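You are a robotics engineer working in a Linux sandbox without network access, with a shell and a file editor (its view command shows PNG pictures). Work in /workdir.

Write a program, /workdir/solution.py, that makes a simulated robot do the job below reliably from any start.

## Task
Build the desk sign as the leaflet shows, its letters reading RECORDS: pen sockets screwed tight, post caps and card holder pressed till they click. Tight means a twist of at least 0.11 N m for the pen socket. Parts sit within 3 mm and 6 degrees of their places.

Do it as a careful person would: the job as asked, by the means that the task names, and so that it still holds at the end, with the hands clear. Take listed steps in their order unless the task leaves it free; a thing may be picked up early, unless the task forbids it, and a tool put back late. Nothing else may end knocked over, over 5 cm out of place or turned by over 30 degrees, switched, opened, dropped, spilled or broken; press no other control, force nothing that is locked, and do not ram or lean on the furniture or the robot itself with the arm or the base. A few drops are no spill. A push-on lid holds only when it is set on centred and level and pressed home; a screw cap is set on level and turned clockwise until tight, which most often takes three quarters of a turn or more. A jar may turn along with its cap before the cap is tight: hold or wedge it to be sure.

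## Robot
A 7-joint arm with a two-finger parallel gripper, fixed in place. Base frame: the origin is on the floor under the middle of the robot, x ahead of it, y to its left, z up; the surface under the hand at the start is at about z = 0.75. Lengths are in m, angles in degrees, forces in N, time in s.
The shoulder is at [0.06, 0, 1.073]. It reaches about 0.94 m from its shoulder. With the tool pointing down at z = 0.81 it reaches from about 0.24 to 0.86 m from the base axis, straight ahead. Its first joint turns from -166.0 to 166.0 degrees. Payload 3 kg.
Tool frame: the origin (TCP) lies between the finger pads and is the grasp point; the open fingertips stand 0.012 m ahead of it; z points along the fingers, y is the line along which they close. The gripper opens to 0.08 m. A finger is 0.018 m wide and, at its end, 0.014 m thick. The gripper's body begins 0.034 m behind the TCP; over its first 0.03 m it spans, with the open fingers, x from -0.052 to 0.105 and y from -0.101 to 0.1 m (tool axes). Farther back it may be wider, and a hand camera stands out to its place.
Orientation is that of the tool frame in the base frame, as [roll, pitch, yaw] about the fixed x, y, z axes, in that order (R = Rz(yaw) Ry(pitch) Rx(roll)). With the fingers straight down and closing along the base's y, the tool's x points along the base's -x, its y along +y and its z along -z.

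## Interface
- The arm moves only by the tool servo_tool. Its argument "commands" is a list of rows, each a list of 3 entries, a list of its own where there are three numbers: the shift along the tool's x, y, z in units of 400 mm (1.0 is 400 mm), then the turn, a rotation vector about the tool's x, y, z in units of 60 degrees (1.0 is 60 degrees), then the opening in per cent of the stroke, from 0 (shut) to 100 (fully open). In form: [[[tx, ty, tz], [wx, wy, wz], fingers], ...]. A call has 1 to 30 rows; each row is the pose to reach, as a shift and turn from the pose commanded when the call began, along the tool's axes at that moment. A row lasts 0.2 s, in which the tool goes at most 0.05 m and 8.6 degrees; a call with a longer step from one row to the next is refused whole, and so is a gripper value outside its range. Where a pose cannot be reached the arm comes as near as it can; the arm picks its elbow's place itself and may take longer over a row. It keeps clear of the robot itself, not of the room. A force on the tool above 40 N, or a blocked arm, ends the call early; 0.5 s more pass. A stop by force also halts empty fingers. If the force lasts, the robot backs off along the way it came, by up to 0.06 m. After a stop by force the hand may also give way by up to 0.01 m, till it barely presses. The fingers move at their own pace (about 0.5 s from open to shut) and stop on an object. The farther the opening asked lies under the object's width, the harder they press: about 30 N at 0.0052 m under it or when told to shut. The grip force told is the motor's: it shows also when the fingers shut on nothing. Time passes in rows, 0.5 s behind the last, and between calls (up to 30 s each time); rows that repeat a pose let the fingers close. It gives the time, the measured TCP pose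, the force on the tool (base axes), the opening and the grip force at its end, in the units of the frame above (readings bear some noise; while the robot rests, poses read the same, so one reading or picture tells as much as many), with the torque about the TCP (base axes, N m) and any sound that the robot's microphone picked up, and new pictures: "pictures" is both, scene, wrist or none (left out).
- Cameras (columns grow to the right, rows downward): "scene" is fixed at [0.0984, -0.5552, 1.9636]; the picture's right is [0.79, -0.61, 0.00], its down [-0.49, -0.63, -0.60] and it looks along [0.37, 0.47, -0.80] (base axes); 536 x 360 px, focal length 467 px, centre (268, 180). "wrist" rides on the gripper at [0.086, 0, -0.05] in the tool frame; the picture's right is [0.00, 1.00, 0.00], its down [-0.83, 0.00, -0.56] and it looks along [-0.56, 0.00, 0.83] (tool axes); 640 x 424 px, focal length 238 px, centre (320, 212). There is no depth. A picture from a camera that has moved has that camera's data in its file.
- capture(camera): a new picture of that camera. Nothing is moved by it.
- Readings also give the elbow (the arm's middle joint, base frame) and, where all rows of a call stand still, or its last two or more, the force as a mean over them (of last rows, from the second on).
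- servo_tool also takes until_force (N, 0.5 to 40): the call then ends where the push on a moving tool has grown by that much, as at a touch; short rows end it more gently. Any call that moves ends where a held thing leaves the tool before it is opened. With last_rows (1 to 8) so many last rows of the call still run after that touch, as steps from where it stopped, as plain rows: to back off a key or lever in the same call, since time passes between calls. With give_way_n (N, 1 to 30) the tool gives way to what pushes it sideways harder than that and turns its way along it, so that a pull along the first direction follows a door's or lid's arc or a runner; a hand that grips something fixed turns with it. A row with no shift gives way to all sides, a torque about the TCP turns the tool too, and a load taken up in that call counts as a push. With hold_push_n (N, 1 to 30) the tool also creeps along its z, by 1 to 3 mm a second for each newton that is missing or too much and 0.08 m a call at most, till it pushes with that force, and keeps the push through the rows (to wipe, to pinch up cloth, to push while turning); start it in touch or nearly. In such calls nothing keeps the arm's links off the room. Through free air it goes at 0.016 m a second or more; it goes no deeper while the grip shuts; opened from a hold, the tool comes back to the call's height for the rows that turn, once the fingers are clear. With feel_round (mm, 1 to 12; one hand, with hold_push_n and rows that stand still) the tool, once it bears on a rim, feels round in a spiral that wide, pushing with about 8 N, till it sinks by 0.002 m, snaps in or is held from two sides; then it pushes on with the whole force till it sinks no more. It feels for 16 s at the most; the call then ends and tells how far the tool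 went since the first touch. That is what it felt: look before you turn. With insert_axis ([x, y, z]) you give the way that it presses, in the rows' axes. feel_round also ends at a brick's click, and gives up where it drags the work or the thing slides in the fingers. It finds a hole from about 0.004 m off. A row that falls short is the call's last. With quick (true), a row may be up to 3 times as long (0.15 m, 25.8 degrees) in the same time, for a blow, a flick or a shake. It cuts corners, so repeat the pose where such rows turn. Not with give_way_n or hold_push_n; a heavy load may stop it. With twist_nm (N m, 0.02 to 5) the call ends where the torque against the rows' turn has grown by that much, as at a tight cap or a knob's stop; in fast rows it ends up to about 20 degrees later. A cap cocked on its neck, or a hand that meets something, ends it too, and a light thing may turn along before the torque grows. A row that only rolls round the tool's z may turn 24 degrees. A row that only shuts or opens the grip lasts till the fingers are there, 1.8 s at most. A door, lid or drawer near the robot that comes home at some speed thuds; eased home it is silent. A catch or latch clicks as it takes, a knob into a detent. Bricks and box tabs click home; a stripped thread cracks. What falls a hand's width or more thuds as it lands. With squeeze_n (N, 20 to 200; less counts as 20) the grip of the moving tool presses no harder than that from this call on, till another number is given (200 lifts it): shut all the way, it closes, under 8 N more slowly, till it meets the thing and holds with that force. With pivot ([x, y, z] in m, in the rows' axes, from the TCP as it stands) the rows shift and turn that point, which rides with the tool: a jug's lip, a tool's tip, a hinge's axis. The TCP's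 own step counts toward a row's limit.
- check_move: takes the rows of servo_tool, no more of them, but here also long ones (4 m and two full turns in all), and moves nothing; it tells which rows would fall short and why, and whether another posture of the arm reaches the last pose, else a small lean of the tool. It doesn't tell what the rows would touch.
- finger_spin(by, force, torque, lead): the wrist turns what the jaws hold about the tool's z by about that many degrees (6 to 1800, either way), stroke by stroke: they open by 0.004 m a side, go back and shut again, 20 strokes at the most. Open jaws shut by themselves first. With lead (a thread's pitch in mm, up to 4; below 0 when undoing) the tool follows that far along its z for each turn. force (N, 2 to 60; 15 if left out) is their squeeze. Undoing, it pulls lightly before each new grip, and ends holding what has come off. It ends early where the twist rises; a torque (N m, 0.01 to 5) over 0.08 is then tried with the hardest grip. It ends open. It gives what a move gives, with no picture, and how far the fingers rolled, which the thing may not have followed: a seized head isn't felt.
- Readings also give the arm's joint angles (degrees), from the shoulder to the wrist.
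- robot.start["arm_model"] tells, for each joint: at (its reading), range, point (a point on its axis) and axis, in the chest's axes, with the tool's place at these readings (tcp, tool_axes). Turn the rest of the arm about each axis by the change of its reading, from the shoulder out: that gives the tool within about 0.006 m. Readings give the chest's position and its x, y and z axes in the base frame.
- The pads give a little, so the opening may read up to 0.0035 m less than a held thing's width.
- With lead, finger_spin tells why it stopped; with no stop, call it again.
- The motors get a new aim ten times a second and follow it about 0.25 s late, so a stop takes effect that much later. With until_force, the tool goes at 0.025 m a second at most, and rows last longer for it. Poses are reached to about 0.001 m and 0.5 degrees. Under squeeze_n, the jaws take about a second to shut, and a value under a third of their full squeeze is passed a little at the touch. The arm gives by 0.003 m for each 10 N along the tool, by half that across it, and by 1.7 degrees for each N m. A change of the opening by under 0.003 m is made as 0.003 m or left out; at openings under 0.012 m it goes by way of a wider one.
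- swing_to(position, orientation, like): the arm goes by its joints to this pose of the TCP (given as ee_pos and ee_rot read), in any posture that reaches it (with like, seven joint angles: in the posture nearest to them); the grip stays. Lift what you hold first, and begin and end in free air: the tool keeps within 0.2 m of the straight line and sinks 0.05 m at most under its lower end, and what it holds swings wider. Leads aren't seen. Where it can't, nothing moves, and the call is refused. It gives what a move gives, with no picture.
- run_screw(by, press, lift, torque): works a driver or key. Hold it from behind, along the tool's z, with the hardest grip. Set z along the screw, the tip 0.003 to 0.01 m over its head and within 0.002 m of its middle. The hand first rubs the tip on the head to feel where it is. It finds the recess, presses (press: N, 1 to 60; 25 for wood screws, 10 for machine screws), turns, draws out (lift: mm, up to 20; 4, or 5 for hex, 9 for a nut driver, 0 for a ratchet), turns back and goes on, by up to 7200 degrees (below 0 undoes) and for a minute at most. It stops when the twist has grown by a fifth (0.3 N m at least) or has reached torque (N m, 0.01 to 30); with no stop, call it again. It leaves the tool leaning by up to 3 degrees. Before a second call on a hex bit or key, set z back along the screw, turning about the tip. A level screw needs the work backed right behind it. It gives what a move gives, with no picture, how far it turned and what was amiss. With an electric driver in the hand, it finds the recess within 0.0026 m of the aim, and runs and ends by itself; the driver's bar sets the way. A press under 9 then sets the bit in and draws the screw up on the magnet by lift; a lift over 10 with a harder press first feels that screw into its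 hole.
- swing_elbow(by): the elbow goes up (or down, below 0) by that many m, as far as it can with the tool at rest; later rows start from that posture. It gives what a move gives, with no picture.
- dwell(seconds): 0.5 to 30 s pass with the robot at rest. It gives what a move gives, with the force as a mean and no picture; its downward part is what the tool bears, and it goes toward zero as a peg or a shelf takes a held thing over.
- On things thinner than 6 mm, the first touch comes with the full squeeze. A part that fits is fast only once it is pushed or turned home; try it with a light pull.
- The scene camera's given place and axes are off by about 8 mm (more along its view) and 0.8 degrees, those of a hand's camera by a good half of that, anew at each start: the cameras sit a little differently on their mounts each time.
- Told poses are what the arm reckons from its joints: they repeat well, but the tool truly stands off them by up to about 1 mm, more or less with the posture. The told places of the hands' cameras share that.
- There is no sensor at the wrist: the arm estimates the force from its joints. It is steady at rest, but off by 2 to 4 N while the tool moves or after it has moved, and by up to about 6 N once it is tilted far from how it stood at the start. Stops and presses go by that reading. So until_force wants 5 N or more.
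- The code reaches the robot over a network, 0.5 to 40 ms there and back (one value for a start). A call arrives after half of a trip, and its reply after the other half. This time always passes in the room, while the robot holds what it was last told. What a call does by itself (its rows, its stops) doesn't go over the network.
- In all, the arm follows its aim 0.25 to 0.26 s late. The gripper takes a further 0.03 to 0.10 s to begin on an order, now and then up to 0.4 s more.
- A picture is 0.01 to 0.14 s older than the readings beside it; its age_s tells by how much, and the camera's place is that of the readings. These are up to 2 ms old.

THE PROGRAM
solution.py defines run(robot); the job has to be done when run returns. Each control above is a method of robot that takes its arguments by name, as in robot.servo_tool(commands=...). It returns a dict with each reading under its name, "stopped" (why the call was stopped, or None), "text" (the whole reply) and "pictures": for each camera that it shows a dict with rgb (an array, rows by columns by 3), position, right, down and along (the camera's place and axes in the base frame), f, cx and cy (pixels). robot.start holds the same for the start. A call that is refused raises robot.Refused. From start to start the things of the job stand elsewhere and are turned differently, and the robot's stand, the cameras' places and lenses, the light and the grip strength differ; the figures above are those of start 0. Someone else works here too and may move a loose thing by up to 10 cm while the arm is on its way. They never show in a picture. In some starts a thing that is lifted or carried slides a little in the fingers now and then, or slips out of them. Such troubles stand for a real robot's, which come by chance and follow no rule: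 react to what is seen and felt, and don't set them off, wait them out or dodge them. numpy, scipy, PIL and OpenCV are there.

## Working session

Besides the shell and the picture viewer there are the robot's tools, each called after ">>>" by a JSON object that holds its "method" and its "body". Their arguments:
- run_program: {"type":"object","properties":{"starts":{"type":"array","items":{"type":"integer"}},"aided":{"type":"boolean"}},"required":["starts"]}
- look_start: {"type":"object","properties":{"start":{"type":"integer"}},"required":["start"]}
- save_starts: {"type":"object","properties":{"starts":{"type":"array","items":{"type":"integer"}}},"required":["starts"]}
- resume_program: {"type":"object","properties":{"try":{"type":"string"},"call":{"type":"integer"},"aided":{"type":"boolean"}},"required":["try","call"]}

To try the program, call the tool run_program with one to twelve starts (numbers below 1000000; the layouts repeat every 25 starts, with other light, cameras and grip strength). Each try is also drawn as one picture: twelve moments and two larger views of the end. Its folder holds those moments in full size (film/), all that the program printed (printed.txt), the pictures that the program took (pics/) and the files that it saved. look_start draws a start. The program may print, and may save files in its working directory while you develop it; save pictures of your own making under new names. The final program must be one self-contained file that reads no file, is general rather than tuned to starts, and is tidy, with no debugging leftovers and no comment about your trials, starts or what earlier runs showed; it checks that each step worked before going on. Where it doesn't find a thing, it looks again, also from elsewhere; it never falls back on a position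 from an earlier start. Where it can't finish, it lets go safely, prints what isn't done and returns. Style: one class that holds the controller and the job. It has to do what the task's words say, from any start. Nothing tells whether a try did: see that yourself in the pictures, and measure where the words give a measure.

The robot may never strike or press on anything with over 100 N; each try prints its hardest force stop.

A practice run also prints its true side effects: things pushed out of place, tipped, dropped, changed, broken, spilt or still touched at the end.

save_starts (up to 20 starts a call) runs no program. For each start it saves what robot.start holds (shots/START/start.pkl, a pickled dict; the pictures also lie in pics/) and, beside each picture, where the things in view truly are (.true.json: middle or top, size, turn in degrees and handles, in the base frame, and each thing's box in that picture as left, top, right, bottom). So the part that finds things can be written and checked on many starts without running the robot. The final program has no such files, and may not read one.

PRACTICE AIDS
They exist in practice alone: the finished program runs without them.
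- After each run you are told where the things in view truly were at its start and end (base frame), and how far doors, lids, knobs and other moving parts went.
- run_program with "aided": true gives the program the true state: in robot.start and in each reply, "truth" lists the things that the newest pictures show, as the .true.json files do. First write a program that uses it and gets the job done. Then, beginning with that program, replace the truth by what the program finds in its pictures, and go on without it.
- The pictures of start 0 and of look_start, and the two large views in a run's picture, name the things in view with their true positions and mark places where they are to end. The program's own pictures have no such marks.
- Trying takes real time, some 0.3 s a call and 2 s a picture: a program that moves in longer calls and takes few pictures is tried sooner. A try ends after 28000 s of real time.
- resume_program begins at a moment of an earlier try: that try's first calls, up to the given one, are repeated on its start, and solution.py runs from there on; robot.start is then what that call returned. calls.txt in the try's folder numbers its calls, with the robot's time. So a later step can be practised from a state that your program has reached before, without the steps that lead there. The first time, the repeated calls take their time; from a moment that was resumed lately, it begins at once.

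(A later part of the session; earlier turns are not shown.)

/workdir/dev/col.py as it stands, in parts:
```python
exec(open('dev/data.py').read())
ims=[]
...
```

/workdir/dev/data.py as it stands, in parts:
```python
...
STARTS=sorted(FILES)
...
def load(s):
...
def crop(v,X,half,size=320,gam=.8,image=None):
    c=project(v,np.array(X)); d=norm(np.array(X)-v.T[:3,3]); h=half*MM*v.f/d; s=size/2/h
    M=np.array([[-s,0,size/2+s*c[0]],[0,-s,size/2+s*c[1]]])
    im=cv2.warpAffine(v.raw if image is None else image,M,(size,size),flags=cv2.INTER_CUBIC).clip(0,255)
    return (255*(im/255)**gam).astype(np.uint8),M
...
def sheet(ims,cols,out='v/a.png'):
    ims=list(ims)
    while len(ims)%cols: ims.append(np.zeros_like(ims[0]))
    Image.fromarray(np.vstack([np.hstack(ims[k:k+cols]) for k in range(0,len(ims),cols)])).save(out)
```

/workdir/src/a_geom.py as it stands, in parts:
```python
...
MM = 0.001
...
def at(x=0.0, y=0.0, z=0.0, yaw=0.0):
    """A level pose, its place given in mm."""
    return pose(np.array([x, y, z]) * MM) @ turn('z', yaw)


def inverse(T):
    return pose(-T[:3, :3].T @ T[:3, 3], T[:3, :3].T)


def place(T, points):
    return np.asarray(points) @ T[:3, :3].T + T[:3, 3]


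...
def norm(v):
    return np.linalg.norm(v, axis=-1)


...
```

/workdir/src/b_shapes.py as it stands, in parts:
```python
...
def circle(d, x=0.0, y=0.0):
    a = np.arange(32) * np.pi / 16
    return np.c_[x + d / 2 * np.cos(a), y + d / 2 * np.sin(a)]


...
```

View /workdir/v/a.png

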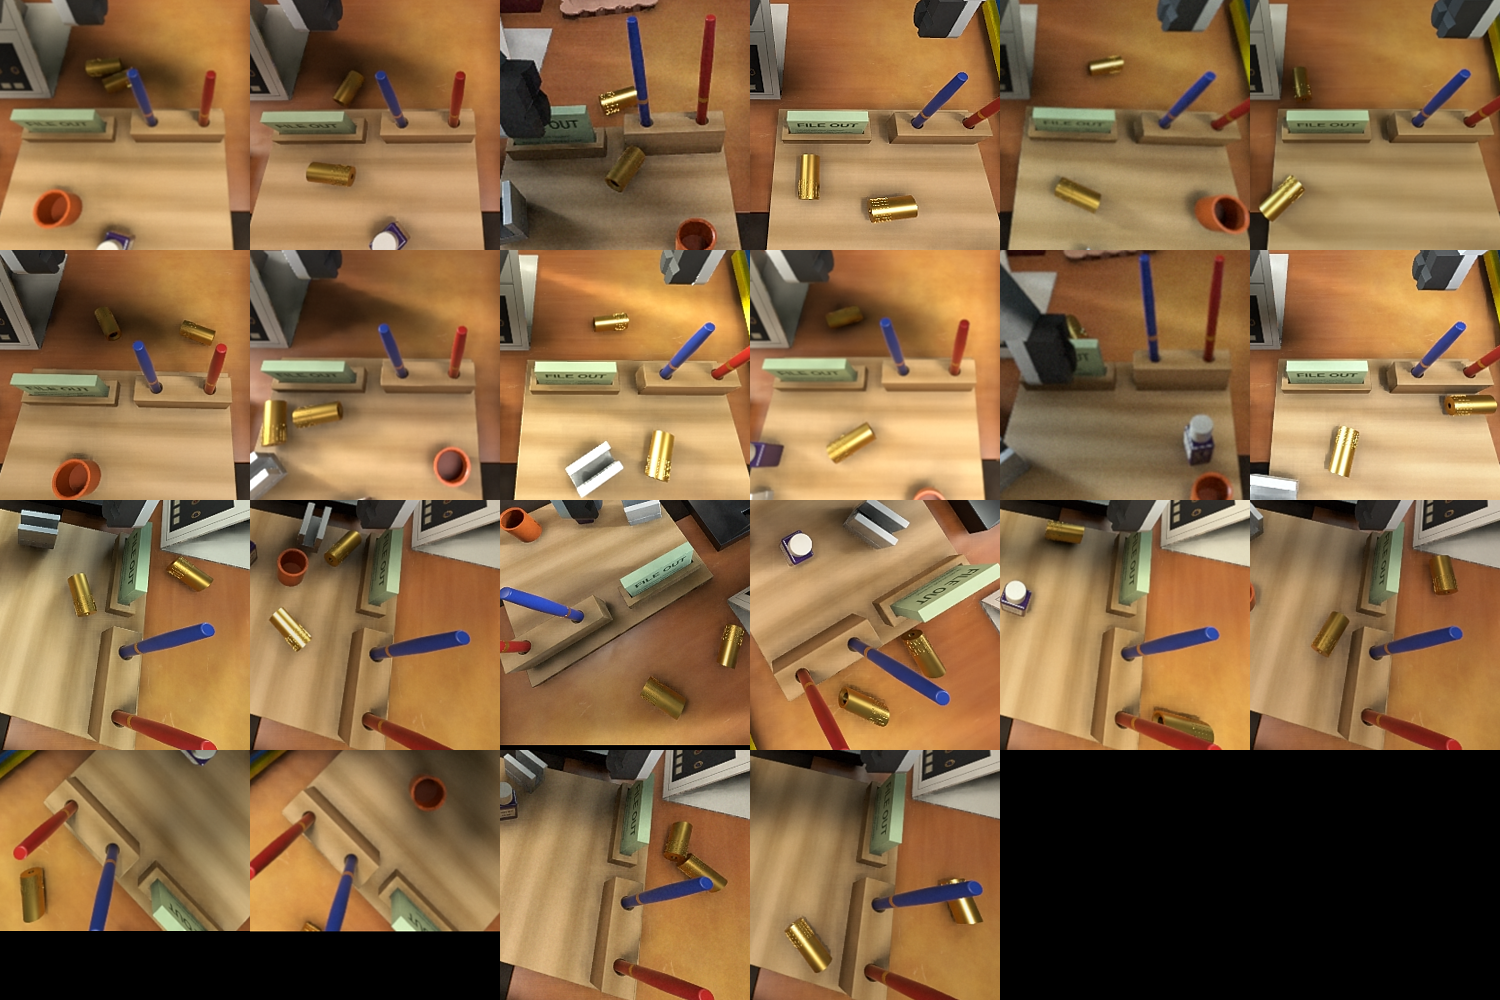

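```bash
cd /workdir; cat > dev/col2.py <<'E'
exec(open('dev/data.py').read())
ims=[]; H=np.zeros((500,750,3)); N=np.zeros((500,750))
for s in STARTS:
    V,P,TR=load(s); V=[v for v in V if v.tag=='survey']
    X=place(P,np.array([325,110,14])*MM); v=min(V,key=lambda v:norm(v.T[:3,3]-X-[0,0,.27]-P[:3,1]*-.05))
    l=np.log(v.image+8); a,b=l[...,0]-l[...,1],l[...,1]-l[...,2]
    m=np.clip((b-1.5*a+.2)/1.1,0,1)
    if s in (0,1,2,6,8,9,11,15,17,18,23,24): ims.append(crop(v,X,150,250,1,np.dstack([m*255]*3))[0])
    for v in V:
        l=np.log(v.image+8); a,b=l[...,0]-l[...,1],l[...,1]-l[...,2]
        d=np.stack(np.meshgrid(np.arange(640),np.arange(424)),-1); r=np.dstack([(d-v.centre)/v.f,np.ones((424,640))])@v.T[:3,:3].T
        G=place(inverse(P),v.T[:3,3]+r*((.77-v.T[2,3])/r[...,2])[...,None])/MM
        ok=(abs(G[...,0])<470)&(G[...,1]>-300)&(G[...,1]<np.where(abs(G[...,0])<220,120,250))&(r[...,2]<0)&(v.image.max(-1)>35)&(d[...,1]<290)
        i=np.clip((500-(b[ok]+1.1)*190).astype(int),0,499); j=np.clip(((a[ok]+.9)*300).astype(int),0,749)
        np.add.at(H,(i,j),v.image[ok]); np.add.at(N,(i,j),1)
im=np.clip(H/np.maximum(N,1)[...,None]*1.3,0,255).astype(np.uint8); den=np.dstack([np.clip(np.log1p(N)*32,0,255).astype(np.uint8)]*3)
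for I in (im,den):
    for a in np.arange(-.8,1.6,.2):
        cv2.putText(I,'%.1f'%a,(int((a+.9)*300)-10,495),0,.4,(0,255,0))
        for b in np.arange(-1,1.5,.2): cv2.circle(I,(int((a+.9)*300),int(500-(b+1.1)*190)),1,(255,0,0),-1); cv2.putText(I,'%.1f'%b,(0,int(500-(b+1.1)*190)+4),0,.4,(0,255,0))
sheet(ims,6); A=np.array(Image.open('v/a.png')); Image.fromarray(np.vstack([A,np.hstack([im,den])])).save('v/a.png')
E
python3 dev/col2.py
```

```text
(no output)
```

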